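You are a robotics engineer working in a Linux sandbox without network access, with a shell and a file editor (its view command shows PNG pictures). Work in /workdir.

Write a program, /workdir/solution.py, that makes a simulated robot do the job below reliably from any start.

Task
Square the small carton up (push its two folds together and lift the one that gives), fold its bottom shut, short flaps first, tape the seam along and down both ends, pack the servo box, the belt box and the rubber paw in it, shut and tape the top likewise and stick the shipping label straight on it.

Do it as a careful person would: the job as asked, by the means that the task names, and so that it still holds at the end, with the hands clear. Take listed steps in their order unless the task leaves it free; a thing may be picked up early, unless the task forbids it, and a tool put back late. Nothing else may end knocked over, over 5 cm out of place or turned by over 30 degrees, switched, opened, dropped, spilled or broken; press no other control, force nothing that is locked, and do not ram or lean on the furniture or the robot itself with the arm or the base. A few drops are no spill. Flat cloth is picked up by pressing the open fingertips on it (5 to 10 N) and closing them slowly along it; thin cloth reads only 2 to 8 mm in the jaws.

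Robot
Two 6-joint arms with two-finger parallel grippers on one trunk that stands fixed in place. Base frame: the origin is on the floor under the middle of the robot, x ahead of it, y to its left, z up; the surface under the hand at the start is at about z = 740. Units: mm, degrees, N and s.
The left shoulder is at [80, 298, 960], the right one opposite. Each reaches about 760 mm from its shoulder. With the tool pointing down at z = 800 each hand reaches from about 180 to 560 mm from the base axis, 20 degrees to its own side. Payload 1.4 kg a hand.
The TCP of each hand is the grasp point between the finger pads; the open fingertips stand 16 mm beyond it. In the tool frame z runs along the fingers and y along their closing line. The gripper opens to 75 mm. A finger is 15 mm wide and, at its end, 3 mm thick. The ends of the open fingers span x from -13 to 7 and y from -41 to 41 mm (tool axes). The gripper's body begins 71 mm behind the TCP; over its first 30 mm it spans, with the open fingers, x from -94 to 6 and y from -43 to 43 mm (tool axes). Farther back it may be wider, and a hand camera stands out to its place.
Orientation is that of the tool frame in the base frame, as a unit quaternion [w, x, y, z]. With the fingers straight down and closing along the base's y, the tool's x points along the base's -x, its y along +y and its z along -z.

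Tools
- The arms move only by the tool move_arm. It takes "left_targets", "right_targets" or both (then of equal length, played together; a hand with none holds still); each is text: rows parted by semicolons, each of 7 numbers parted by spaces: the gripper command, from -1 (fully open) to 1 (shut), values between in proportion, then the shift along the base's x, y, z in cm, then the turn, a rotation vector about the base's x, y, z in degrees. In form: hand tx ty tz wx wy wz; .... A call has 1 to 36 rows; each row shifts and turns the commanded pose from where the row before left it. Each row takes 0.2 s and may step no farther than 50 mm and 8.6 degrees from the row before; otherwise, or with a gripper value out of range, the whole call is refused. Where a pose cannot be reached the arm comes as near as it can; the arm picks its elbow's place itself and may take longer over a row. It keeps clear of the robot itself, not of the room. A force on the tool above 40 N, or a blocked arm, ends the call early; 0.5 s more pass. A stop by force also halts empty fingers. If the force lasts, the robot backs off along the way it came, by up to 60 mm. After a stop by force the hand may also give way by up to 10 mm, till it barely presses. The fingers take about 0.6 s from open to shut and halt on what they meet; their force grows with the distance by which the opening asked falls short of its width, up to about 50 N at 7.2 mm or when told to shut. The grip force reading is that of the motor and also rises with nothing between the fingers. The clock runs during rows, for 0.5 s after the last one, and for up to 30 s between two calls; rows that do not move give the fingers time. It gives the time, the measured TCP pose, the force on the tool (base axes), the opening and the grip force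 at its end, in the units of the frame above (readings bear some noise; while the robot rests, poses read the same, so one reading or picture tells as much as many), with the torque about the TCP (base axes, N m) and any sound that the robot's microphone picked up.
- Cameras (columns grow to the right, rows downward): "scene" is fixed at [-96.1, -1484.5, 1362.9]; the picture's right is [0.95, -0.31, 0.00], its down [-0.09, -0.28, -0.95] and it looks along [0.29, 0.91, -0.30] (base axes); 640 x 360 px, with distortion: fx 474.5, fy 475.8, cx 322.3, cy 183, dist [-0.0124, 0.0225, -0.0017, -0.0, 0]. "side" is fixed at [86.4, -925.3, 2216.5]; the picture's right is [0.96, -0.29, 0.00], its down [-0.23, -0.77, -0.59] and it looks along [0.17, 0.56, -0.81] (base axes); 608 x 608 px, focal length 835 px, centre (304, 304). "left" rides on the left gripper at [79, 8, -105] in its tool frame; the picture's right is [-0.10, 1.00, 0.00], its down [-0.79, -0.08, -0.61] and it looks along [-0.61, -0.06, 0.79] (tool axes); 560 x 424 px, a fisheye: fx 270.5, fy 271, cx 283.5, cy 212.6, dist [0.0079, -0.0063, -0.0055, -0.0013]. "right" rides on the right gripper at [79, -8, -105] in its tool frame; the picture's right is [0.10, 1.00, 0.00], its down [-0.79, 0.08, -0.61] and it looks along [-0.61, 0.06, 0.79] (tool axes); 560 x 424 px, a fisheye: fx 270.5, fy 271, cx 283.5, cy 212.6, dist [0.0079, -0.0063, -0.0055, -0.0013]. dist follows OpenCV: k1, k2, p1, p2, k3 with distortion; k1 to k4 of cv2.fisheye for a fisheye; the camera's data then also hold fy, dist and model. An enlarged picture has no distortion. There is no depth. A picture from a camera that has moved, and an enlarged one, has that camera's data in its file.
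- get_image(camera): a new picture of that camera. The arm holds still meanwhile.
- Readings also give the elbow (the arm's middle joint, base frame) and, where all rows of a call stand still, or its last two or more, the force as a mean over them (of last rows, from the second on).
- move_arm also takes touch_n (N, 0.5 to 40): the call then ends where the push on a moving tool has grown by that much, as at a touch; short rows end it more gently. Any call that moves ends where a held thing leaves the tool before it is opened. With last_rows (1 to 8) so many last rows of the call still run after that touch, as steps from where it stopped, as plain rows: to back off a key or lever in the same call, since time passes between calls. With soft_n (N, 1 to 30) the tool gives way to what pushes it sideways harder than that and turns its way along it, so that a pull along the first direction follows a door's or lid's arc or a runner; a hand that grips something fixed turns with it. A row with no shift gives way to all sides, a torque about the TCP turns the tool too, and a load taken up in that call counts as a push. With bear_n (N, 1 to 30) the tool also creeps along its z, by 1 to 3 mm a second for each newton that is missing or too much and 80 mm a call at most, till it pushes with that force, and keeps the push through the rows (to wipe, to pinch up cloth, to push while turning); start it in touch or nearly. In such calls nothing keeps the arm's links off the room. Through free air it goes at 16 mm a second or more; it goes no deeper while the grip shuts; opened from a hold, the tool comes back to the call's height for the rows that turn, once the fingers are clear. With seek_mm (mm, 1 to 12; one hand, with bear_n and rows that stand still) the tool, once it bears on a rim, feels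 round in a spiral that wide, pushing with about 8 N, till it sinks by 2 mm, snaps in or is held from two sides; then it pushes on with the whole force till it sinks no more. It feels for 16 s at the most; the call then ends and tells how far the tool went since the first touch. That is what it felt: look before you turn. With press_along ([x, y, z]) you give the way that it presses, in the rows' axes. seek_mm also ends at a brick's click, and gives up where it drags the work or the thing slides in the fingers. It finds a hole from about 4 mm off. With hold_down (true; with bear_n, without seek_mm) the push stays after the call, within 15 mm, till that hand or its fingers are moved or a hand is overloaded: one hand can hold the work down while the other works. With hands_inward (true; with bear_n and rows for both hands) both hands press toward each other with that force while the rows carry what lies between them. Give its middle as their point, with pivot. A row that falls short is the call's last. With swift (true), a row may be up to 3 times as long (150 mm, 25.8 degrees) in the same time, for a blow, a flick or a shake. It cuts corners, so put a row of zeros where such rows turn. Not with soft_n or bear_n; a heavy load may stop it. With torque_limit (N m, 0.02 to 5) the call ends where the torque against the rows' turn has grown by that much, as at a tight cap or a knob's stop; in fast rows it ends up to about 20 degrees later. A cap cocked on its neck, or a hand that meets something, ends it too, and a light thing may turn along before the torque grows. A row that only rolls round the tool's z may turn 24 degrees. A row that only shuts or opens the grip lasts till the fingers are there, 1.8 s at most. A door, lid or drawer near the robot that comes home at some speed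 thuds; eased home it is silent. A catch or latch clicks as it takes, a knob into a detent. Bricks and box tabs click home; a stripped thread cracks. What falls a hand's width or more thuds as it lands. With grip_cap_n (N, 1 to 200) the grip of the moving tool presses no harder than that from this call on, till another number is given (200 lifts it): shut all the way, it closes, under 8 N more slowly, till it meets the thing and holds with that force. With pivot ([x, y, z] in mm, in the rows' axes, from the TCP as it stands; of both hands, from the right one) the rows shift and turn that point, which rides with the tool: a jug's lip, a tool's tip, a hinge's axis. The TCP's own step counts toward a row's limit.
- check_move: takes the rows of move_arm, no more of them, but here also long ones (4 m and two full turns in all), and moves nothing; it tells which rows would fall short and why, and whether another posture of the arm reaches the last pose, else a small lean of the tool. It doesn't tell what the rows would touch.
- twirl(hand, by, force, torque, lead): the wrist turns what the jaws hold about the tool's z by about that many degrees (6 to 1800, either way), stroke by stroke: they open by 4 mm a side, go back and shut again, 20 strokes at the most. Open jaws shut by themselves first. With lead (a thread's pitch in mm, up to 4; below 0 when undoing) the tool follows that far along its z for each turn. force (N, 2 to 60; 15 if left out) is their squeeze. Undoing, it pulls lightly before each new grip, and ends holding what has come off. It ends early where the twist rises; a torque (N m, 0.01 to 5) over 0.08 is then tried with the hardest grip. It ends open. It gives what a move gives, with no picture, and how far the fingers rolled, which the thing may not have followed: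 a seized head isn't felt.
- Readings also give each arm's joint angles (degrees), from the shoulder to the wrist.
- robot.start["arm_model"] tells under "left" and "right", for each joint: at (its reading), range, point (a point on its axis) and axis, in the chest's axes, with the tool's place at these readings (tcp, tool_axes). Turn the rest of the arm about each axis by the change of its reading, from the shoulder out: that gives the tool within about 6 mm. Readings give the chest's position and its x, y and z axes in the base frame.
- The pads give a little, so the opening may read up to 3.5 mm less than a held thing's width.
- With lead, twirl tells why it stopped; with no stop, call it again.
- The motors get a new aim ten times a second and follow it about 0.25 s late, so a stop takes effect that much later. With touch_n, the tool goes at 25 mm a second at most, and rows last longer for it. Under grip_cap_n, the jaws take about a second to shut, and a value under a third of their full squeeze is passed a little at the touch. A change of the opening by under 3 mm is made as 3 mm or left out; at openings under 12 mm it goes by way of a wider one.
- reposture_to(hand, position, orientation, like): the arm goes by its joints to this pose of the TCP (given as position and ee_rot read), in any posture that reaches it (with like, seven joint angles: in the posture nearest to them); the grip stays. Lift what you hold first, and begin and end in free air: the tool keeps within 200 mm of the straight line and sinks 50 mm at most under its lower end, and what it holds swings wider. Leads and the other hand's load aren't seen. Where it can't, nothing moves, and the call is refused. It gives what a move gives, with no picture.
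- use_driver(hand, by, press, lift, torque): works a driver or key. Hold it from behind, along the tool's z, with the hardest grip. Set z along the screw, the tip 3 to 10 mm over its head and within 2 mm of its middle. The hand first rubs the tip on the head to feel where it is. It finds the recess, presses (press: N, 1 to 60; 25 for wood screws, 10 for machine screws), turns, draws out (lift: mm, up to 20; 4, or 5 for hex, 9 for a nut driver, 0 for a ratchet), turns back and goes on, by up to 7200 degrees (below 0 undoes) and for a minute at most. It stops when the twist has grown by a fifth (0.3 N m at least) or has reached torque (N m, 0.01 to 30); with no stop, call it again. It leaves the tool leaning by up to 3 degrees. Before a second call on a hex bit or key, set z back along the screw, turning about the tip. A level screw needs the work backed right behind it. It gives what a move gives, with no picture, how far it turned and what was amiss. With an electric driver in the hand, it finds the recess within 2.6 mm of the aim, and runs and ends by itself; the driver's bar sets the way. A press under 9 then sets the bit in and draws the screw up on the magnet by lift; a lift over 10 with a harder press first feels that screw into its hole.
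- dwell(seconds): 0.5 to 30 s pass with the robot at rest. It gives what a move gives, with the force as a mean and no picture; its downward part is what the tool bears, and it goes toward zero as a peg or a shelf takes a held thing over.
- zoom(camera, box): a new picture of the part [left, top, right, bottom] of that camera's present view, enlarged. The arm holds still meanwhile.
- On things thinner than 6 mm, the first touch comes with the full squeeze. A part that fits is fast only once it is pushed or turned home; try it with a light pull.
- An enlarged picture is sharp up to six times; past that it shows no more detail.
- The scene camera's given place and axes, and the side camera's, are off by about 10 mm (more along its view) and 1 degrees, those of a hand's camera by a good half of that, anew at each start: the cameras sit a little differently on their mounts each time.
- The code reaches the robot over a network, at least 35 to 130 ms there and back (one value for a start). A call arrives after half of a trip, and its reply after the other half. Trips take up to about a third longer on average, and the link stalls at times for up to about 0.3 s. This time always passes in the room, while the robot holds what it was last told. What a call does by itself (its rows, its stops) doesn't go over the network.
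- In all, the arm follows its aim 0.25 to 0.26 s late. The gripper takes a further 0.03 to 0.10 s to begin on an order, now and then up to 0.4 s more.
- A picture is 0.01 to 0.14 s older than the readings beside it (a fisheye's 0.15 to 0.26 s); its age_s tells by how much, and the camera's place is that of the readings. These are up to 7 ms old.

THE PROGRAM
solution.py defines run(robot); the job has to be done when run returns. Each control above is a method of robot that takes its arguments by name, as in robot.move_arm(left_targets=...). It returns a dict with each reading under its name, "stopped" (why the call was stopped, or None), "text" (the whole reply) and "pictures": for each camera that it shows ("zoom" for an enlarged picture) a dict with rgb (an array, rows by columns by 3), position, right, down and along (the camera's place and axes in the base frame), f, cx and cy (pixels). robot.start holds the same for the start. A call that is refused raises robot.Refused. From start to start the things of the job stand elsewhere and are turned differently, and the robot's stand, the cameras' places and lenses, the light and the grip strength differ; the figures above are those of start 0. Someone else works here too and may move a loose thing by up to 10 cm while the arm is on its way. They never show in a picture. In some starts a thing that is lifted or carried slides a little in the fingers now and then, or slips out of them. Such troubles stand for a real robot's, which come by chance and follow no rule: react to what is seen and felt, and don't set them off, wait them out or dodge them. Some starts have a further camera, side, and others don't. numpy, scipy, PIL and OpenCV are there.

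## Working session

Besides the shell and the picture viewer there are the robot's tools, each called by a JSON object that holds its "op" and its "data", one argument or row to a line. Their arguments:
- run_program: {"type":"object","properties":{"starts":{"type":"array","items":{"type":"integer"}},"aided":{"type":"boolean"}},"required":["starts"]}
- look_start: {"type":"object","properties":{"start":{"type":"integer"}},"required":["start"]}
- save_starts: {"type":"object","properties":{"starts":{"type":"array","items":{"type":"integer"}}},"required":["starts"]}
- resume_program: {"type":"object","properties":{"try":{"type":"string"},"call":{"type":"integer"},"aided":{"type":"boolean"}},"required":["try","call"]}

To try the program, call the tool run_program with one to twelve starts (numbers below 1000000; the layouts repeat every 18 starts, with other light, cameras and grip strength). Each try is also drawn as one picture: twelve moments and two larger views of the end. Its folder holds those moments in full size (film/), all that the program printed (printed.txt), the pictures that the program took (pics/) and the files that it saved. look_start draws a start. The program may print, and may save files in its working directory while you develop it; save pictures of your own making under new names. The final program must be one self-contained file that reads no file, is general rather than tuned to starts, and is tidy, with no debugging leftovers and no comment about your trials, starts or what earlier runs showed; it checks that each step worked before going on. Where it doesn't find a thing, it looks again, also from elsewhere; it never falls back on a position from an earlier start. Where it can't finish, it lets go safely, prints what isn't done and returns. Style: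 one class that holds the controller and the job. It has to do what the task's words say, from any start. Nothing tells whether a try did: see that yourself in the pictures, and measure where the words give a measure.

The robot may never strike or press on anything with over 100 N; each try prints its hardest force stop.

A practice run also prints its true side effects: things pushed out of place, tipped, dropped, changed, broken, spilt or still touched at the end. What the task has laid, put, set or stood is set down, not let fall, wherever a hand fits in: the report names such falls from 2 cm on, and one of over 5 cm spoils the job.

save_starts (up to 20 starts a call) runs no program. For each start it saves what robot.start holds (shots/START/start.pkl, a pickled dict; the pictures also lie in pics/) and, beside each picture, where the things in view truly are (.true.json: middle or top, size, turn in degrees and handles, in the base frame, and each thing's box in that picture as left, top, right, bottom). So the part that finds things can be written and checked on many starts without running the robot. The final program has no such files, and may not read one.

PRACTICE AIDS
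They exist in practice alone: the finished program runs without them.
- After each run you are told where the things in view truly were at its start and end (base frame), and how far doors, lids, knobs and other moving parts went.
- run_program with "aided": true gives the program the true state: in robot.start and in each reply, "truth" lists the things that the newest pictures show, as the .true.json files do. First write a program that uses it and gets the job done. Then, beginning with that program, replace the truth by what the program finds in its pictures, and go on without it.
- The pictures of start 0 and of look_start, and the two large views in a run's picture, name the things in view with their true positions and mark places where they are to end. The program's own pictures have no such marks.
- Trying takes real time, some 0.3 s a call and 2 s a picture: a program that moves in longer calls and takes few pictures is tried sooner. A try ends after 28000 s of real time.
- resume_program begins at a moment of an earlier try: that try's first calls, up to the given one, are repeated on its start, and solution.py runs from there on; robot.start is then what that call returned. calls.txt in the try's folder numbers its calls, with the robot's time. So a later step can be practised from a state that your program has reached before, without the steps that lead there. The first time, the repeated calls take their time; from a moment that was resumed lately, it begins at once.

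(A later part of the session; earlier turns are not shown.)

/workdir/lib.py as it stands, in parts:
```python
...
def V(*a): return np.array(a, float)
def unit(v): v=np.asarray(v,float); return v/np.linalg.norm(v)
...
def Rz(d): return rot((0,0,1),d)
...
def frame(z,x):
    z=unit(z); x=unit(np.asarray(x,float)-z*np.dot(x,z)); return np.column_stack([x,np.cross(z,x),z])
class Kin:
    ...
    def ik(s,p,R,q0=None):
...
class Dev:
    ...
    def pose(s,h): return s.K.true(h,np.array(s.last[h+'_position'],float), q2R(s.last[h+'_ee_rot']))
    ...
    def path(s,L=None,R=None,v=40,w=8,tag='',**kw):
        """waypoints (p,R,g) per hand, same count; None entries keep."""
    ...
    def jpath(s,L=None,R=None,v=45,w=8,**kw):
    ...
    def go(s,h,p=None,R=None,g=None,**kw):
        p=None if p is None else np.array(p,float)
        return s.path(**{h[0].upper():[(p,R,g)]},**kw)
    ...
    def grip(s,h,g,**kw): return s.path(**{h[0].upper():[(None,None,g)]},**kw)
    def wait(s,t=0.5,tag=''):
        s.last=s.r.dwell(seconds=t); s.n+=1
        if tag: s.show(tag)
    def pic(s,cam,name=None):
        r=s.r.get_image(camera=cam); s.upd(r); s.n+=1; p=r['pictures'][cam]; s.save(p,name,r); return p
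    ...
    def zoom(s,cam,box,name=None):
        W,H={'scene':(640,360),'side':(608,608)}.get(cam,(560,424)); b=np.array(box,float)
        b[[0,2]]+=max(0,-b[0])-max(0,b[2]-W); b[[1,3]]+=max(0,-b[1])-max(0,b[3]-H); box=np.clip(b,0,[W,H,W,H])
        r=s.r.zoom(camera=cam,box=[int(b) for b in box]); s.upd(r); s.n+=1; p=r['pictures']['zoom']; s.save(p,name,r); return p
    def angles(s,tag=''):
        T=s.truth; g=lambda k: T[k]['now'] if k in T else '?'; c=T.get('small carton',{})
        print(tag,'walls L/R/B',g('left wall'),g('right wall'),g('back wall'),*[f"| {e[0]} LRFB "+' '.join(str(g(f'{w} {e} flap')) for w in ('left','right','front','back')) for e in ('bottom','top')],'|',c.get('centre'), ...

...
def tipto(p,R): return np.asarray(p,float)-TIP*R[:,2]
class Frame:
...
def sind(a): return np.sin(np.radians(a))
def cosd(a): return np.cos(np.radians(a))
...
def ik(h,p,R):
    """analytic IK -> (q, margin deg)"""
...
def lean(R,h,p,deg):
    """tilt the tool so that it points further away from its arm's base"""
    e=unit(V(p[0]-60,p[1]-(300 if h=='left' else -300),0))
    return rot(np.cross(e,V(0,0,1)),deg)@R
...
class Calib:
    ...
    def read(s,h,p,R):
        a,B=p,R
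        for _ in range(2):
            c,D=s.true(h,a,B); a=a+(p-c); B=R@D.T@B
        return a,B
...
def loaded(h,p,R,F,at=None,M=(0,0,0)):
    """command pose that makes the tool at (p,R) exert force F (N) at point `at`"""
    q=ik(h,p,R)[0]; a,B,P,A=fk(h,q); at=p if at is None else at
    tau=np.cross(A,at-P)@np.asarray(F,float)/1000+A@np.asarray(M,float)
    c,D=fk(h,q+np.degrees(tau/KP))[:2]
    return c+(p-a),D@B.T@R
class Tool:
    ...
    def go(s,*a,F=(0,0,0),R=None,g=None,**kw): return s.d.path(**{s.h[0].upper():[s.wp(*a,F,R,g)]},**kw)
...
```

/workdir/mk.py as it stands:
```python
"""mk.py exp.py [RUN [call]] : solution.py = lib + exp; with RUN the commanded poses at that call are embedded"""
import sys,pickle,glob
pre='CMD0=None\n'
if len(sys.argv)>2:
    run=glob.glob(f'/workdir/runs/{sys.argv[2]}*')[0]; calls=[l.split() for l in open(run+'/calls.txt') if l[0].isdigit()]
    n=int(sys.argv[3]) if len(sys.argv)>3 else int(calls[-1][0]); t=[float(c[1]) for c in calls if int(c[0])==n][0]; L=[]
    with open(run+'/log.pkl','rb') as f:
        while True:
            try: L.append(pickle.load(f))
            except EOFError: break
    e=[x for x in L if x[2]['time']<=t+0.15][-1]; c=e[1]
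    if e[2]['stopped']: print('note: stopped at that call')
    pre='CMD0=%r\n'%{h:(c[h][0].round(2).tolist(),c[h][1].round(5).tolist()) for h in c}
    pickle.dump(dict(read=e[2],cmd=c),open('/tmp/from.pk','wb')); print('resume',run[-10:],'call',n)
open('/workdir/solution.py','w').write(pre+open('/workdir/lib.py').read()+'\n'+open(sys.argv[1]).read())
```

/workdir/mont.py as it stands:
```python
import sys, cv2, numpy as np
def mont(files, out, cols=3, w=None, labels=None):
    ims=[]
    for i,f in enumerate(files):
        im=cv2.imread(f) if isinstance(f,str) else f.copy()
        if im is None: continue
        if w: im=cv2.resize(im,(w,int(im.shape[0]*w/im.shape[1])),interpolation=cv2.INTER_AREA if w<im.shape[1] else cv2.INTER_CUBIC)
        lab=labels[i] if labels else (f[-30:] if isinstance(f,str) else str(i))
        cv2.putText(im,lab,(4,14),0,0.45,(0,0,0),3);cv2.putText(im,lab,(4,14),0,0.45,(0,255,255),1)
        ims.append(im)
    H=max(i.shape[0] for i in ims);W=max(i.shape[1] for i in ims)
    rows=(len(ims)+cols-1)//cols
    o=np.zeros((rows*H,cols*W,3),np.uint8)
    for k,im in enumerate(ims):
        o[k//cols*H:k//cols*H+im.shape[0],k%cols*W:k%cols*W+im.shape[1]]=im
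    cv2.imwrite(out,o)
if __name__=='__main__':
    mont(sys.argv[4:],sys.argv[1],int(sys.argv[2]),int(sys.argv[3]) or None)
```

```bash
cd /workdir && cat >> lib.py <<'EOF'
Z=V(0,0,1)
def best(h,p,z,y,prefer=None):
    """tool frame with axis z and closing line near y, whichever way round suits the arm"""
    z=unit(z); y=unit(y-z*np.dot(y,z)); Rs=[np.column_stack([np.cross(k*y,z),k*y,z]) for k in (1,-1)]
    if prefer is not None: return max(Rs,key=lambda R:R[:,0]@prefer)
    return max(Rs,key=lambda R:ik(h,p-16*R[:,2],R)[1])
class Follow:
    """tips follow points; what the soft arm lags behind is added to the next aim"""
    def __init__(s,d,off=(0,0,16),gain=0.7): s.d=d; s.off=np.array(off,float); s.bias={'left':np.zeros(3),'right':np.zeros(3)}; s.gain=gain; s.err={}
    def step(s,W,gain=None,v=12,**kw):
        s.d.path(**{h[0].upper():[(*loaded(h,P+s.bias[h]-R@s.off,R,F,P),None)] for h,(P,R,F) in W.items()},v=v,**kw)
        for h,(P,R,F) in W.items():
            p,Q=s.d.pose(h); s.err[h]=P-p-Q@s.off; b=s.bias[h]+(s.gain if gain is None else gain)*s.err[h]; s.bias[h]=b*min(1,30/(np.linalg.norm(b)+1e-9))
    def say(s): print('     ',*[f"{h[0]} err{s.err[h]} bias{s.bias[h]} F{np.round(s.d.last[h+'_wrist_force']).astype(int)}" for h in s.err])
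def mid(d,plan):
    """middle of the standing carton from truth"""
    if 'DRY' in globals() or not d.last['text']: return plan
    T=d.truth; t=T['small carton']; a=T['left wall']['now']; o=np.array(t['centre'])+Rz(t['yaw'])@V(76*cosd(a),76*sind(a),0)
    return Frame((o[0]-2,o[1],740),t['yaw']+(a-90)/2)
EOF
cat > e.py <<'EOF'
def run(robot):
    d=Dev(robot); d.pic('scene')
    def look(n,w=120):
        d.zoom('scene',[320-w,160-w*0.56,320+w,160+w*0.56],n); d.angles(n)
    def hold(B,up=0):
        R=B.R@frame(V(0,sind(35),-cosd(35)),V(0,-1,0)); return B.p(-111,-25,226+up),R,None
    B=Frame((385,0,740),-90); d.path(L=[hold(B,12)],v=15,w=4)
    B=Frame((410,0,740),-50); d.path(L=[hold(B,12),hold(B,0)],v=15,w=4); d.grip('left',-0.3); d.path(L=[hold(B,50)]); d.grip('left',1); look('a1')
    def fold(B,long,angles,tag):
        U={'left':B.d(0,-1,0),'right':B.d(0,1,0)} if long else {'left':B.d(1,0,0),'right':B.d(-1,0,0)}
        half,zh,M=(75,173,0.4) if long else (111,169,0.28); r=54; W={}
        side=B.d(1,0,0) if long else B.d(0,1,0)
        beta={'left':35,'right':10} if long else {'left':5,'right':25}
        def wp(h,a,r=r,n=5):
            u=U[h]; N=cosd(a)*u-sind(a)*Z; P=B.p(0,0,zh)-half*u+r*(sind(a)*u+cosd(a)*Z)-n*N-(0 if long else 20)*side
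            R=best(h,P,-Z+np.tan(np.radians(np.interp(a,[0,80],[8,28 if long else 15])))*u+np.tan(np.radians(beta[h]))*side,u,-side)
            return P,R,N*M*1000/r*np.clip(a/13,0,1)
        up=lambda h,z: (tipto(*wp(h,-22)[:2])+z*Z,wp(h,-22)[1])
        d.jpath(L=[up('left',45)],R=[up('right',45)]); f=Follow(d)
        for a in angles:
            f.step({h:wp(h,a) for h in U}); look(f'{tag}{a}'); f.say()
        d.path(**{h[0].upper():[(tipto(*wp(h,angles[-1])[:2])+z*Z-U[h]*o,wp(h,angles[-1])[1]) for z,o in ((50,15),(125,50))] for h in U},v=15); look(tag+'x')
    B=mid(d,B); print(B.o)
    fold(B,False,[-22,0,15,30,45,60,75,90,105,120,135],'s')
    look('s_after'); d.wait(5); look('s_after5')
EOF
python3 mk.py e.py 036 81 && python3 dry.py 0 036_start0/a1.pkl -g
```

```text
resume 036_start0 call 81
dry ok, t=26
call: armgap lowL lowR marginL marginR beam
0: 345 182 182 46 29 65 | 1: 253 182 182 11 29 65 | 2: 253 182 182 14 29 65 | 3: 255 182 182 3 29 65 | 4: 255 182 182 3 29 65 | 5: 199 182 182 4 16 65 | 6: 198 182 182 16 19 65 | 7: 160 182 182 22 28 65 | 8: 107 182 182 24 27 65 | 9: 119 182 182 30 25 65 | 10: 123 182 182 33 26 65 | 11: 109 182 182 33 27 65 | 12: 96 182 180 34 30 65 | 13: 86 173 168 35 33 65 | 14: 81 161 157 36 36 65 | 15: 80 149 146 36 40 65 | 16: 84 137 136 37 43 65 | 17: 99 150 147 22 14 65
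```

{"op": "resume_program", "data": {
  "try": "036_start0",
  "call": 81,
  "aided": true
}}

```text
start 0: the program ran to its end; ended at 182 s after 35 calls; force stops 0; side effects: none; picture: runs/037_start0/film.png
truly, at the start (base frame, mm): small carton middle [419.0, -71.0, 742.0], turned -84.0 degrees; servo box middle [389.0, 236.0, 764.0], turned 114.0 degrees; small carton inside top [377.0, -75.0, 818.0], turned -84.0 degrees; belt box middle [294.0, 255.0, 761.0], turned 109.0 degrees; rubber paw middle [350.0, 333.0, 764.0], turned -69.0 degrees; shipping label middle [541.0, 209.0, 815.0], turned -98.0 degrees; order board middle [335.0, 271.0, 744.0], turned 111.0 degrees; small carton left bottom flap middle [334.0, -45.0, 748.0], turned to 0.0 degrees (shut 90.0, open 0.0); small carton front bottom flap middle [333.0, -80.0, 742.0], turned to 0.0 degrees (shut 90.0, open 0.0); small carton left wall middle [416.0, -36.0, 748.0], turned to 2.0 degrees (shut 90.0, open 0.0); small carton back bottom flap middle [348.0, -229.0, 751.0], turned to 0.0 degrees (shut 90.0, open 0.0); label feeder middle [567.0, 205.0, 777.0], turned -98.0 degrees; small carton right bottom flap middle [356.0, -264.0, 744.0], turned to -0.0 degrees (shut 90.0, open 0.0); small carton back wall middle [434.0, -221.0, 751.0], turned to 178.0 degrees (shut 90.0, open 0.0); small carton left top flap middle [498.0, -28.0, 748.0], turned to 0.0 degrees (shut 90.0, open 0.0); small carton front top flap middle [505.0, -63.0, 742.0], turned to 0.0 degrees (shut 90.0, open 0.0)
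truly, at the end (base frame, mm): small carton middle [350.0, -10.0, 864.0], turned -48.0 degrees; servo box middle [389.0, 236.0, 764.0], turned 114.0 degrees; small carton inside top [407.0, 41.0, 906.0], turned -48.0 degrees; belt box middle [294.0, 255.0, 761.0], turned 109.0 degrees; rubber paw middle [350.0, 333.0, 764.0], turned -69.0 degrees; shipping label middle [541.0, 209.0, 815.0], turned -98.0 degrees; small carton left bottom flap middle [346.0, 107.0, 942.0], turned to 27.2 degrees (shut 90.0, open 0.0); small carton front bottom flap middle [350.0, -11.0, 950.0], turned to -1.4 degrees (shut 90.0, open 0.0); small carton right bottom flap middle [469.0, -25.0, 935.0], turned to 44.5 degrees (shut 90.0, open 0.0); small carton left wall middle [335.0, 120.0, 864.0], turned to 86.1 degrees (shut 90.0, open 0.0); small carton back bottom flap middle [471.0, 86.0, 950.0], turned to -1.5 degrees (shut 90.0, open 0.0); small carton right wall middle [486.0, -45.0, 864.0], turned to 86.1 degrees (shut 90.0, open 0.0); small carton back wall middle [471.0, 85.0, 864.0], turned to 93.9 degrees (shut 90.0, open 0.0); small carton left top flap middle [335.0, 120.0, 781.0], turned to 0.0 degrees (shut 90.0, open 0.0); small carton right top flap middle [485.0, -46.0, 781.0], turned to -0.1 degrees (shut 90.0, open 0.0); small carton front top flap middle [352.0, -8.0, 778.0], turned to 4.3 degrees (shut 90.0, open 0.0)
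truly, parts that move: small carton left bottom flap turns from 90 (shut) to 0 (open) degrees: 0 at the start, -1.3 to 78.4 on the way, 27.2 at the end; small carton front bottom flap turns from 90 (shut) to 0 (open) degrees: 0 at the start, -5.6 to 0.6 on the way, -1.4 at the end; small carton left wall turns from 90 (shut) to 0 (open) degrees: 2 at the start, 2 to 87.2 on the way, 86.1 at the end; small carton back bottom flap turns from 90 (shut) to 0 (open) degrees: 0 at the start, -3.2 to 0.6 on the way, -1.5 at the end; small carton right bottom flap turns from 90 (shut) to 0 (open) degrees: -0 at the start, -0.9 to 79 on the way, 44.5 at the end; small carton back wall turns from 90 (shut) to 0 (open) degrees: 178 at the start, 92.8 to 178 on the way, 93.9 at the end; small carton left top flap turns from 90 (shut) to 0 (open) degrees: 0 at the start, 0 to 0 on the way, 0 at the end; small carton front top flap turns from 90 (shut) to 0 (open) degrees: 0 at the start, -1.8 to 6.3 on the way, 4.3 at the end
90 call 14
      l err[ 5.  -1.9  0.3] bias[ 5.9 -2.9 -6.6] F[-6  7 -1] r err[-0.7  1.8  5.7] bias[-2.2  7.8  8.3] F[10 -2  1]
s30 walls L/R/B 80.5 80.5 99.5 | b LRFB 34.1 23.7 -3.6 -1.5 | t LRFB 0.0 -0.1 4.9 1.5 | [358.0, -26.0, 865.0] -46.0 90 call 16
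      l err[ 8.3 -5.6  2.4] bias[11.7 -6.8 -4.9] F[-7  6  1] r err[-0.1  6.6  4.3] bias[-2.3 12.5 11.3] F[ 2 -6 -2]
s45 walls L/R/B 81.7 81.7 98.3 | b LRFB 46.6 34.0 -5.6 -2.8 | t LRFB 0.0 -0.1 4.8 1.5 | [360.0, -25.0, 864.0] -46.0 90 call 18
      l err[ 8.8 -7.4  3.4] bias[ 17.8 -12.   -2.6] F[-5  4  3] r err[-4.8  7.7  2.1] bias[-5.6 17.9 12.8] F[ 4 -5 -1]
s60 walls L/R/B 84.2 84.2 95.8 | b LRFB 58.8 49.7 -5.2 -3.2 | t LRFB 0.0 -0.1 4.8 1.5 | [362.0, -26.0, 864.0] -46.0 90 call 20
      l err[ 7.9 -9.9  2.4] bias[ 23.3 -18.9  -0.9] F[-6  7  3] r err[-3.8  7.   0.7] bias[-8.3 22.8 13.2] F[ 3 -7  0]
s75 walls L/R/B 87.2 87.2 92.8 | b LRFB 78.4 71.5 -1.5 -1.4 | t LRFB 0.0 -0.1 5.5 1.5 | [365.0, -30.0, 864.0] -46.0 90 call 22
      l err[-4.8 -0.6  5.7] bias[ 19.9 -19.3   3.1] F[-4  4  3] r err[ 4.2 -3.3  0.9] bias[-5.4 20.4 13.9] F[ 4 -2  5]
s90 walls L/R/B 87.1 87.1 92.9 | b LRFB 37.0 75.8 -1.5 -1.5 | t LRFB 0.0 -0.1 5.4 1.5 | [358.0, -21.0, 864.0] -47.0 90 call 24
      l err[-13.7  12.2   2.1] bias[ 10.3 -10.8   4.6] F[0 0 1] r err[ 10.  -12.2  -7. ] bias[ 1.6 11.9  9. ] F[2 1 3]
s105 walls L/R/B 87.2 87.2 92.8 | b LRFB 30.7 78.6 -1.5 -1.5 | t LRFB 0.0 -0.1 3.8 1.5 | [360.0, -19.0, 864.0] -47.0 90 call 26
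      l err[0.6 0.2 5.9] bias[ 10.7 -10.6   8.7] F[-2  1  0] r err[  6.5 -10.6 -17.4] bias[ 6.2  4.5 -3.2] F[ 0  2 10]
s120 walls L/R/B 87.2 87.2 92.8 | b LRFB 31.3 78.7 -1.5 -1.5 | t LRFB 0.0 -0.1 1.9 1.5 | [362.0, -17.0, 864.0] -47.0 90 call 28
      l err[-6.2  2.6 -7.3] bias[ 6.4 -8.8  3.6] F[ 5 -2  3] r err[  6.2 -13.9 -30. ] bias[ 10.5  -5.3 -24.2] F[-2  2 15]
s135 walls L/R/B 87.2 87.2 92.8 | b LRFB 33.5 79.0 -1.5 -1.5 | t LRFB 0.0 -0.1 -1.8 1.5 | [366.0, -14.0, 864.0] -47.0 90 call 30
      l err[-19.4  10.8 -20.9] bias[ -7.2  -1.2 -11. ] F[ 9 -4  8] r err[  6.2 -20.5 -41.3] bias[  7.6 -10.1 -27.2] F[-10   1  23]
sx walls L/R/B 86.1 86.1 93.9 | b LRFB 27.2 44.5 -1.4 -1.5 | t LRFB 0.0 -0.1 4.3 1.5 | [350.0, -10.0, 864.0] -48.0 90 call 32
s_after walls L/R/B 86.1 86.1 93.9 | b LRFB 27.2 44.5 -1.4 -1.5 | t LRFB 0.0 -0.1 4.3 1.5 | [350.0, -10.0, 864.0] -48.0 90 call 33
s_after5 walls L/R/B 86.1 86.1 93.9 | b LRFB 27.2 44.5 -1.4 -1.5 | t LRFB 0.0 -0.1 4.3 1.5 | [350.0, -10.0, 864.0] -48.0 90 call 35
```

```bash
cd /workdir && head -12 runs/037_start0/printed.txt | cut -c1-200; python3 mont.py v/a.png 3 520 runs/037_start0/{s0,s30,s60,s75,s90,s105,s120,s135,sx}.png
```

```text
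a1 walls L/R/B 83.7 83.7 96.3 | b LRFB -0.6 -0.9 0.5 0.6 | t LRFB 0.0 ? 4.9 1.5 | [370.0, -39.0, 864.0] -44.0 90 call 7
[426.5   9.5 740. ]
s-22 walls L/R/B 83.7 83.7 96.3 | b LRFB -0.6 -0.9 0.5 0.6 | t LRFB 0.0 -0.1 4.9 1.5 | [370.0, -39.0, 864.0] -44.0 90 call 10
      l err[-0.8  1.8 -7.3] bias[-0.5  1.3 -5.1] F[ 2 -2  2] r err[1.5 4.7 2.8] bias[1.1 3.3 1.9] F[7 2 2]
s0 walls L/R/B 83.2 83.2 96.8 | b LRFB 3.4 3.4 0.5 0.6 | t LRFB 0.0 -0.1 4.9 1.5 | [368.0, -34.0, 865.0] -44.0 90 call 12
      l err[ 4.2 -4.  -2.5] bias[ 2.4 -1.5 -6.8] F[-4  3 -2] r err[-4.   4.6  3.4] bias[-1.7  6.5  4.3] F[7 1 2]
s15 walls L/R/B 80.3 80.3 99.7 | b LRFB 21.3 15.5 -1.1 -0.1 | t LRFB 0.0 -0.1 4.9 1.5 | [362.0, -28.0, 865.0] -44.0 90 call 14
      l err[ 5.  -1.9  0.3] bias[ 5.9 -2.9 -6.6] F[-6  7 -1] r err[-0.7  1.8  5.7] bias[-2.2  7.8  8.3] F[10 -2  1]
s30 walls L/R/B 80.5 80.5 99.5 | b LRFB 34.1 23.7 -3.6 -1.5 | t LRFB 0.0 -0.1 4.9 1.5 | [358.0, -26.0, 865.0] -46.0 90 call 16
      l err[ 8.3 -5.6  2.4] bias[11.7 -6.8 -4.9] F[-7  6  1] r err[-0.1  6.6  4.3] bias[-2.3 12.5 11.3] F[ 2 -6 -2]
s45 walls L/R/B 81.7 81.7 98.3 | b LRFB 46.6 34.0 -5.6 -2.8 | t LRFB 0.0 -0.1 4.8 1.5 | [360.0, -25.0, 864.0] -46.0 90 call 18
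      l err[ 8.8 -7.4  3.4] bias[ 17.8 -12.   -2.6] F[-5  4  3] r err[-4.8  7.7  2.1] bias[-5.6 17.9 12.8] F[ 4 -5 -1]
```

View /workdir/v/a.png

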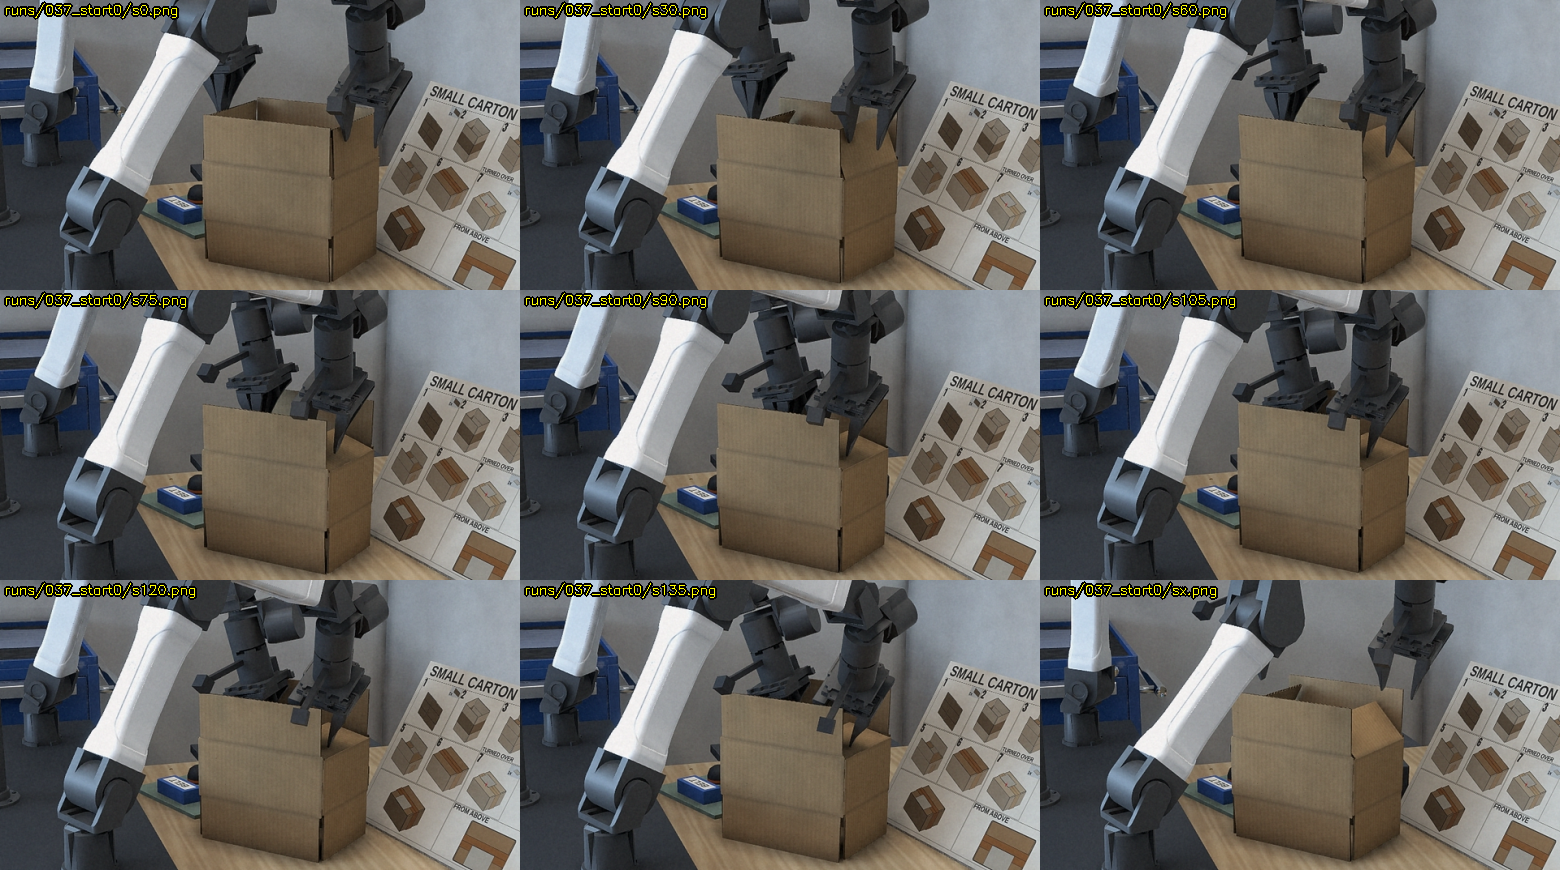

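```bash
cd /workdir && grep -n "zoom" runs/037_start0/calls.txt | sed -n 1,40p | tr '\n' ' '; cat > e.py <<'EOF'
def run(robot):
    d=Dev(robot); d.pic('scene')
    def look(n,w=120):
        d.zoom('scene',[320-w,160-w*0.56,320+w,160+w*0.56],n); d.angles(n)
    def fold(B,long,angles,tag):
        U={'left':B.d(0,-1,0),'right':B.d(0,1,0)} if long else {'left':B.d(1,0,0),'right':B.d(-1,0,0)}
        half,zh,M=(75,173,0.4) if long else (111,169,0.3); r=48; W={}
        side=B.d(1,0,0) if long else B.d(0,1,0)
        def wp(h,a,r=r,n=5):
            beta={'left':35,'right':10} if long else {'left':3,'right':np.interp(a,[0,100],[25,8])}
            u=U[h]; N=cosd(a)*u-sind(a)*Z; P=B.p(0,0,zh)-half*u+r*(sind(a)*u+cosd(a)*Z)-n*N-(0 if long else 42-beta[h]*1.3)*side
            R=best(h,P,-Z+np.tan(np.radians(np.interp(a,[0,80,135],[8,28 if long else 12,2])))*u+np.tan(np.radians(beta[h]))*side,u,-side)
            return P,R,N*M*1000/r*np.clip(a/13,0,1)
        up=lambda h,z: (tipto(*wp(h,-22)[:2])+z*Z,wp(h,-22)[1],1)
        d.jpath(L=[up('left',45)],R=[up('right',45)]); f=Follow(d,gain=0.5)
        for a in angles:
            f.step({h:wp(h,a) for h in U})
            if a>=60: look(f'{tag}{a}'); f.say()
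        d.wait(3); look(tag+'w')
        for a in (120,100,80,60): f.step({h:(*wp(h,a,n=10)[:2],0*Z) for h in U})
        d.path(**{h[0].upper():[(tipto(*wp(h,60)[:2])+z*Z-U[h]*o,wp(h,60)[1]) for z,o in ((30,15),(60,50))] for h in U},v=15); look(tag+'x')
    B=mid(d,Frame((420,0,740),-48)); print(B.o)
    fold(B,False,[-22,0,15,30,45,60,75,90,105,120,135,145],'s')
    d.wait(5); look('s_after5')
EOF
python3 mk.py e.py 037 88 && python3 dry.py 0 037_start0/a1.pkl -g
```

```text
16:16 21.2 s zoom 18:18 23.8 s zoom 20:20 26.4 s zoom 22:22 31.7 s zoom 24:24 35.3 s zoom 26:26 40.1 s zoom 28:28 41.5 s zoom 30:30 47.3 s zoom 33:33 50.7 s zoom 36:36 54.2 s zoom 39:39 61.5 s zoom 42:42 65.2 s zoom 45:45 71.3 s zoom 48:48 75.2 s zoom 50:50 95.9 s zoom 55:55 111.9 s zoom 60:60 118.7 s zoom 62:62 120.9 s zoom 64:64 124.5 s zoom 66:66 127.2 s zoom 68:68 129.7 s zoom 71:71 132.9 s zoom 76:76 140.0 s zoom 81:81 147.6 s zoom 88:88 155.3 s zoom 91:91 159.0 s zoom 93:93 160.2 s zoom 95:95 161.9 s zoom 97:97 163.1 s zoom 99:99 164.3 s zoom 101:101 165.5 s zoom 103:103 166.7 s zoom 105:105 167.9 s zoom 107:107 169.5 s zoom 109:109 170.9 s zoom 111:111 172.6 s zoom 113:113 175.8 s zoom 114:114 175.9 s zoom 116:116 181.7 s zoom resume 037_start0 call 88
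DRY FAIL RuntimeError('unreachable  right row 0/1 p=[463.9 -70.1 936.3] q=[ 26.1  58.1  27.7  89.   75.4 -17.5] m=-1.0')
   386 fold(B,False,[-22,0,15,30,45,60,75,90,105,120,135,145],'s')
   380 f.step({h:wp(h,a) for h in U})
   354 s.d.path(**{h[0].upper():[(*loaded(h,P+s.bias[h]-R@s.off,R,F,P),None)] for h,(P,R,F) in W.items()},v=v,**kw)
   94 if m<-0.5: raise RuntimeError(f'unreachable {tag} {h} row {j}/{N} p={p} q={q} m={m:.1f}')
call: armgap lowL lowR marginL marginR beam
0: 193 182 182 4 6 65 | 1: 192 182 182 17 11 65 | 2: 159 182 182 23 23 65 | 3: 102 182 182 24 16 65 | 4: 114 182 182 31 9 65 | 5: 126 182 182 32 4 65 | 6: 122 182 182 32 0 65
```

```bash
cd /workdir && python3 - <<'EOF'
s=open('lib.py').read()
s=s.replace("""s.d.path(**{h[0].upper():[(*loaded(h,P+s.bias[h]-R@s.off,R,F,P),None)] for h,(P,R,F) in W.items()},v=v,**kw)""","""s.d.path(**{h[0].upper():[(*within(h,P+s.bias[h],R,s.off,F),None)] for h,(P,R,F) in W.items()},v=v,**kw)""")
s=s.replace("class Follow:","""def within(h,P,R,off=(0,0,16),F=(0,0,0),margin=4):
    for a in range(0,40,1):
        Q=lean(R,h,P,a); p=P-Q@np.array(off,float)
        if ik(h,p,Q)[1]>0:
            c=loaded(h,p,Q,F,P)
            if ik(h,*c)[1]>margin: return c
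    raise RuntimeError(f'no lean reaches {h} {P} {ik(h,P-R@np.array(off,float),R)}')
class Follow:""")
open('lib.py','w').write(s)
s=open('e.py').read()
s=s.replace("""np.tan(np.radians(beta[h]))*side,u,-side)""","""np.tan(np.radians(beta[h]))*side,u,-side)
            if h=='right' and not long:
                P=P+(42-beta[h]*1.3)*side; R=frame(-Z+np.tan(np.radians(np.interp(a,[0,80,135],[30,25,10])))*u+0.12*side,-u)""")
s=s.replace("up=lambda h,z: (tipto(*wp(h,-22)[:2])+z*Z,wp(h,-22)[1],1)","up=lambda h,z: (*within(h,wp(h,-22)[0]+z*Z,wp(h,-22)[1]),1)")
s=s.replace("[(tipto(*wp(h,60)[:2])+z*Z-U[h]*o,wp(h,60)[1]) for","[within(h,wp(h,60)[0]+z*Z-U[h]*o,wp(h,60)[1]) for")
open('e.py','w').write(s)
EOF
python3 mk.py e.py 037 88 && python3 dry.py 0 037_start0/a1.pkl -g
```

```text
resume 037_start0 call 88
DRY FAIL RuntimeError('no lean reaches right [517.3 -88.4 996.6] (array([  18.4,   59.6,   13.8,  114. ,   60.3, -118.3]), np.float64(-249.1028181684701))')
   395 fold(B,False,[-22,0,15,30,45,60,75,90,105,120,135,145],'s')
   387 d.jpath(L=[up('left',45)],R=[up('right',45)]); f=Follow(d,gain=0.5)
   386 up=lambda h,z: (*within(h,wp(h,-22)[0]+z*Z,wp(h,-22)[1]),1)
   356 raise RuntimeError(f'no lean reaches {h} {P} {ik(h,P-R@np.array(off,float),R)}')
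call: armgap lowL lowR marginL marginR beam
```

```bash
cd /workdir && python3 - <<'EOF'
s=open('e.py').read()
s=s.replace("""            if h=='right' and not long:
                P=P+(42-beta[h]*1.3)*side; R=frame(-Z+np.tan(np.radians(np.interp(a,[0,80,135],[30,25,10])))*u+0.12*side,-u)
""","")
s=s.replace("{'left':3,'right':np.interp(a,[0,100],[25,8])}","{h:np.interp(a,[0,100],[15,6]) for h in U}")
s=s.replace("    B=mid(d,Frame((420,0,740),-48))","    d.grip('left',-0.3); p,R=d.cmd['left']; d.go('left',p+55*Z); look('a1')\n    B=mid(d,Frame((412,-5,740),-89))")
open('e.py','w').write(s)
EOF
python3 mk.py e.py 036 81 && python3 dry.py 0 036_start0/a1.pkl -g
```

```text
resume 036_start0 call 81
dry ok, t=27
call: armgap lowL lowR marginL marginR beam
0: 344 182 182 50 29 65 | 1: 347 182 182 38 29 65 | 2: 206 182 182 21 20 65 | 3: 206 182 182 24 23 65 | 4: 171 182 182 30 29 65 | 5: 113 182 182 30 29 65 | 6: 119 182 182 32 30 65 | 7: 122 182 182 31 29 65 | 8: 114 182 182 30 29 65 | 9: 107 182 180 30 28 65 | 10: 92 173 170 27 26 65 | 11: 68 162 160 25 24 65 | 12: 48 153 151 23 23 65 | 13: 34 144 143 22 22 65 | 14: 35 139 137 22 23 65 | 15: -7 145 144 22 23 65 | 16: 15 177 174 25 24 65 | 17: 56 182 182 27 27 65 | 18: 83 182 182 28 27 65 | 19: 109 182 182 16 15 65
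```

```bash
cd /workdir && sed -i 's/\[8,28 if long else 12,2\]/[8,28 if long else 16,9]/' e.py && python3 mk.py e.py 036 81 && python3 dry.py 0 036_start0/a1.pkl -g
```

```text
resume 036_start0 call 81
dry ok, t=27
call: armgap lowL lowR marginL marginR beam
0: 344 182 182 50 29 65 | 1: 347 182 182 38 29 65 | 2: 206 182 182 21 20 65 | 3: 206 182 182 24 23 65 | 4: 171 182 182 30 29 65 | 5: 116 182 182 30 29 65 | 6: 123 182 182 33 31 65 | 7: 131 182 182 32 31 65 | 8: 125 182 182 32 31 65 | 9: 120 182 180 32 31 65 | 10: 108 172 169 31 30 65 | 11: 97 162 159 29 28 65 | 12: 87 152 150 28 28 65 | 13: 79 144 142 28 27 65 | 14: 81 139 137 29 28 65 | 15: 29 146 143 29 28 65 | 16: 44 179 175 30 29 65 | 17: 73 182 182 31 30 65 | 18: 96 182 182 30 29 65 | 19: 120 182 182 18 17 65
```

{"op": "resume_program", "data": {
  "try": "036_start0",
  "call": 81,
  "aided": true
}}

```text
start 0: the program ran to its end; ended at 183 s after 34 calls; force stops 0; side effects: none; picture: runs/038_start0/film.png
truly, at the start (base frame, mm): small carton middle [419.0, -71.0, 742.0], turned -84.0 degrees; servo box middle [389.0, 236.0, 764.0], turned 114.0 degrees; small carton inside top [377.0, -75.0, 818.0], turned -84.0 degrees; belt box middle [294.0, 255.0, 761.0], turned 109.0 degrees; rubber paw middle [350.0, 333.0, 764.0], turned -69.0 degrees; shipping label middle [541.0, 209.0, 815.0], turned -98.0 degrees; order board middle [335.0, 271.0, 744.0], turned 111.0 degrees; small carton left bottom flap middle [334.0, -45.0, 748.0], turned to 0.0 degrees (shut 90.0, open 0.0); small carton front bottom flap middle [333.0, -80.0, 742.0], turned to 0.0 degrees (shut 90.0, open 0.0); small carton left wall middle [416.0, -36.0, 748.0], turned to 2.0 degrees (shut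 90.0, open 0.0); small carton back bottom flap middle [348.0, -229.0, 751.0], turned to 0.0 degrees (shut 90.0, open 0.0); label feeder middle [567.0, 205.0, 777.0], turned -98.0 degrees; small carton right bottom flap middle [356.0, -264.0, 744.0], turned to -0.0 degrees (shut 90.0, open 0.0); small carton back wall middle [434.0, -221.0, 751.0], turned to 178.0 degrees (shut 90.0, open 0.0); small carton left top flap middle [498.0, -28.0, 748.0], turned to 0.0 degrees (shut 90.0, open 0.0); small carton front top flap middle [505.0, -63.0, 742.0], turned to 0.0 degrees (shut 90.0, open 0.0)
truly, at the end (base frame, mm): small carton middle [329.0, -21.0, 864.0], turned -86.0 degrees; servo box middle [389.0, 236.0, 764.0], turned 114.0 degrees; small carton inside top [406.0, -16.0, 906.0], turned -86.0 degrees; belt box middle [294.0, 255.0, 761.0], turned 109.0 degrees; rubber paw middle [350.0, 333.0, 764.0], turned -69.0 degrees; shipping label middle [541.0, 209.0, 815.0], turned -98.0 degrees; small carton right bottom flap middle [412.0, -93.0, 913.0], turned to 82.8 degrees (shut 90.0, open 0.0); small carton left bottom flap middle [400.0, 55.0, 913.0], turned to 82.8 degrees (shut 90.0, open 0.0); small carton front bottom flap middle [328.0, -21.0, 950.0], turned to -1.4 degrees (shut 90.0, open 0.0); small carton right wall middle [413.0, -131.0, 864.0], turned to 87.4 degrees (shut 90.0, open 0.0); small carton left wall middle [399.0, 93.0, 864.0], turned to 87.4 degrees (shut 90.0, open 0.0); small carton back bottom flap middle [484.0, -17.0, 950.0], turned to -1.4 degrees (shut 90.0, open 0.0); small carton back wall middle [483.0, -17.0, 864.0], turned to 92.6 degrees (shut 90.0, open 0.0); small carton right top flap middle [413.0, -131.0, 781.0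], turned to -0.1 degrees (shut 90.0, open 0.0); small carton left top flap middle [399.0, 93.0, 781.0], turned to 0.0 degrees (shut 90.0, open 0.0); small carton front top flap middle [334.0, -20.0, 778.0], turned to 6.9 degrees (shut 90.0, open 0.0)
truly, parts that move: small carton left bottom flap turns from 90 (shut) to 0 (open) degrees: 0 at the start, -1.3 to 142.2 on the way, 82.8 at the end; small carton front bottom flap turns from 90 (shut) to 0 (open) degrees: 0 at the start, -2.6 to 0.6 on the way, -1.4 at the end; small carton left wall turns from 90 (shut) to 0 (open) degrees: 2 at the start, 2 to 87.4 on the way, 87.4 at the end; small carton back bottom flap turns from 90 (shut) to 0 (open) degrees: 0 at the start, -3.1 to 0.6 on the way, -1.4 at the end; small carton right bottom flap turns from 90 (shut) to 0 (open) degrees: -0 at the start, -0.9 to 142.2 on the way, 82.8 at the end; small carton back wall turns from 90 (shut) to 0 (open) degrees: 178 at the start, 92.6 to 178 on the way, 92.6 at the end; small carton left top flap turns from 90 (shut) to 0 (open) degrees: 0 at the start, 0 to 0 on the way, 0 at the end; small carton front top flap turns from 90 (shut) to 0 (open) degrees: 0 at the start, 0 to 12.4 on the way, 6.9 at the end
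a1 walls L/R/B 84.0 84.0 96.0 | b LRFB -1.3 -0.9 0.6 0.6 | t LRFB 0.0 ? 4.1 0.3 | [338.0, -13.0, 864.0] -85.0 90 call 4
[412.  -14.3 740. ]
s60 walls L/R/B 84.2 84.2 95.8 | b LRFB 46.3 48.9 -2.6 -3.1 | t LRFB 0.0 -0.1 5.3 0.3 | [337.0, -18.0, 864.0] -85.0 90 call 12
      l err[-1.3 -4.7 -2.9] bias[  0.5  -0.8 -10.9] F[0 3 6] r err[-3.9  3.7 -2.3] bias[-2.2  6.1 -6.1] F[ 0 -3  7]
s75 walls L/R/B 86.8 86.8 93.2 | b LRFB 69.0 70.1 -1.6 -1.7 | t LRFB 0.0 -0.1 7.7 0.3 | [333.0, -18.0, 863.0] -85.0 90 call 14
      l err[-1.  -2.9  2.5] bias[-0.  -2.2 -9.7] F[0 3 6] r err[-0.5 -1.   2.2] bias[-2.4  5.6 -5. ] F[ 1 -2  6]
s90 walls L/R/B 87.4 87.4 92.6 | b LRFB 85.9 84.9 -1.5 -1.5 | t LRFB 0.0 -0.1 9.4 0.3 | [331.0, -19.0, 863.0] -85.0 90 call 16
      l err[-0.7 -2.9  3.8] bias[-0.4 -3.7 -7.8] F[-2  3  5] r err[ 0.4 -0.   2. ] bias[-2.2  5.6 -4. ] F[1 0 6]
s105 walls L/R/B 87.4 87.4 92.6 | b LRFB 102.6 105.0 -1.5 -1.5 | t LRFB 0.0 -0.1 10.6 0.3 | [329.0, -19.0, 863.0] -85.0 90 call 18
      l err[-0.3 -3.8  4.7] bias[-0.5 -5.6 -5.4] F[-3  2  3] r err[0.7 1.7 5.6] bias[-1.8  6.4 -1.2] F[1 1 4]
s120 walls L/R/B 87.3 87.3 92.7 | b LRFB 114.1 114.6 -1.5 -1.5 | t LRFB 0.0 -0.1 10.9 0.3 | [329.0, -19.0, 863.0] -85.0 90 call 20
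      l err[-0.2 -3.5  1.7] bias[-0.7 -7.3 -4.6] F[ 0 -1  3] r err[1.  1.1 0.8] bias[-1.3  7.  -0.7] F[-1  0  3]
s135 walls L/R/B 87.2 87.2 92.8 | b LRFB 126.6 128.4 -1.5 -1.5 | t LRFB 0.0 -0.1 10.9 0.3 | [329.0, -19.0, 863.0] -85.0 90 call 22
      l err[-0.2 -2.9 -0.6] bias[-0.8 -8.8 -4.9] F[0 0 4] r err[ 0.4  1.2 -0.2] bias[-1.1  7.6 -0.9] F[0 3 3]
s145 walls L/R/B 86.4 86.4 93.6 | b LRFB 142.2 141.8 -1.5 -1.5 | t LRFB 0.0 -0.1 12.4 0.3 | [326.0, -19.0, 862.0] -85.0 89 call 24
      l err[ 3.  -4.4  2.9] bias[  0.7 -11.   -3.5] F[-2  0  1] r err[2.  3.2 1.4] bias[-0.1  9.2 -0.2] F[2 3 4]
sw walls L/R/B 86.4 86.4 93.6 | b LRFB 142.2 142.2 -1.5 -1.5 | t LRFB 0.0 -0.1 12.4 0.3 | [326.0, -19.0, 862.0] -85.0 89 call 26
sx walls L/R/B 87.4 87.4 92.6 | b LRFB 82.8 82.8 -1.4 -1.4 | t LRFB 0.0 -0.1 6.9 0.3 | [329.0, -21.0, 864.0] -86.0 90 call 32
s_after5 walls L/R/B 87.4 87.4 92.6 | b LRFB 82.8 82.8 -1.4 -1.4 | t LRFB 0.0 -0.1 6.9 0.3 | [329.0, -21.0, 864.0] -86.0 90 call 34
```

```bash
cd /workdir && cp e.py e_short.py; cat e_gun.py; ls runs/022* runs/023*
```

```text
def run(robot):
    d=Dev(robot); S=Cam(robot.start['pictures']['scene']); T=Cam(robot.start['pictures']['side'])
    G=Frame((400,-502,740),8); seen=set(d.truth)
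    def look(n,at,w=60,cam='scene'):
        u=(S if cam=='scene' else T).proj(at)[0]; k=0.56 if cam=='scene' else 1; d.zoom(cam,[u[0]-w,u[1]-w*k,u[0]+w,u[1]+w*k],n)
        g=d.truth.get('red tape gun',{}); print(n,g.get('centre'),g.get('yaw'),g.get('tilt'),g.get('handles'),'roller',roller(),'F',np.array(d.last['right_wrist_force']),'M',d.last['right_moment'],d.last['right_width'],'call',d.n)
        for k,t in d.truth.items():
            if k not in seen and 'flap' not in k and 'wall' not in k: seen.add(k); print('   new',t)
    RO=V(142,-50,29); GP=V(-70,-15,20); Rg=frame(V(sind(30),0,-cosd(30)),V(-1,0,0))
    def roller(): p,R=d.pose('right'); return p+R@Rg.T@(RO-GP)
    d.go('right',G.p(-20,0,170),G.R@frame(V(0.3,0,-1),V(-1,0,0))); d.pic('right','g0')
    d.go('right',G.p(185,-20,120),G.R@frame(V(0.75,-0.2,-1),V(-1,0,0))); d.pic('right','g1'); d.zoom('right',[120,20,400,300],'g2')
    look('g3',G.p(0,0,30),100,'side')
    d.path(R=[(G.p(*GP+V(-20,0,110)),G.R@Rg,-0.6),(G.p(*GP+V(-20,0,45)),None)]); d.go('right',G.p(*GP),v=10); d.settle('right',G.p(*GP),G.R@Rg,1)
    d.grip('right',1,tag='grip'); look('a0',G.p(0,0,50)); d.by('right',V(0,0,110),v=15,tag='lift'); d.wait(1); look('a1',G.p(0,0,130))
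    t=V(-1,0,0); up=V(0,0,1)
    def W(P,lean,F=(0,0,0)):
        Q=rot(np.cross(up,t),lean+10)@np.column_stack([-up,-t,np.cross(up,t)]); p=np.array(P)+Q@(GP-RO)
        return (*loaded('right',p,Q@Rg,F,np.array(P,float)),1)
    A=V(480,-190,764)
    d.path(R=[(V(380,-420,1000),None),W(A+V(0,0,70),10)],tag='up'); look('a2',A+V(0,0,130),110)
    d.path(L=[(V(420,-20,830),DOWN,1),(V(420,-20,760),)]); d.go('left',*loaded('left',V(420,-20,764),DOWN,(0,0,-8)))
    d.path(R=[W(A+V(0,0,20),0)],v=10); look('a3',A+V(0,0,20),40)
    d.path(R=[W(A,0,(0,0,-5))],v=5); look('a4',A+V(0,0,20),40)
    d.path(R=[W(A+t*40,0,(0,0,-5))],v=5); look('a5',A+V(0,0,20),40)
    d.path(R=[W(A+t*110,0,(0,0,-5))],v=5); look('a6',A+t*50+V(0,0,20),40)
    d.path(R=[W(A+t*130+V(0,0,30),0)],v=5); look('a7',A+t*70+V(0,0,20),40)
runs/022_start0:
calls.txt
film
film.png
g0.pkl
g0.png
g1.pkl
g1.png
g2.pkl
g2.png
log.pkl
pics
printed.txt
solution.py

runs/023_start0:
a0.pkl
a0.png
a1.pkl
a1.png
a2.pkl
a2.png
a3.pkl
a3.png
a4.pkl
a4.png
a5.pkl
a5.png
a6.pkl
a6.png
a7.pkl
a7.png
calls.txt
film
film.png
g0.pkl
g0.png
g1.pkl
g1.png
g2.pkl
g2.png
g3.pkl
g3.png
log.pkl
pics
printed.txt
solution.py
```

```bash
cd /workdir && python3 mont.py v/a.png 3 520 runs/023_start0/{g0,g1,g2,g3,a0,a2,a3,a5,a7}.png
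```

```text
(no output)
```

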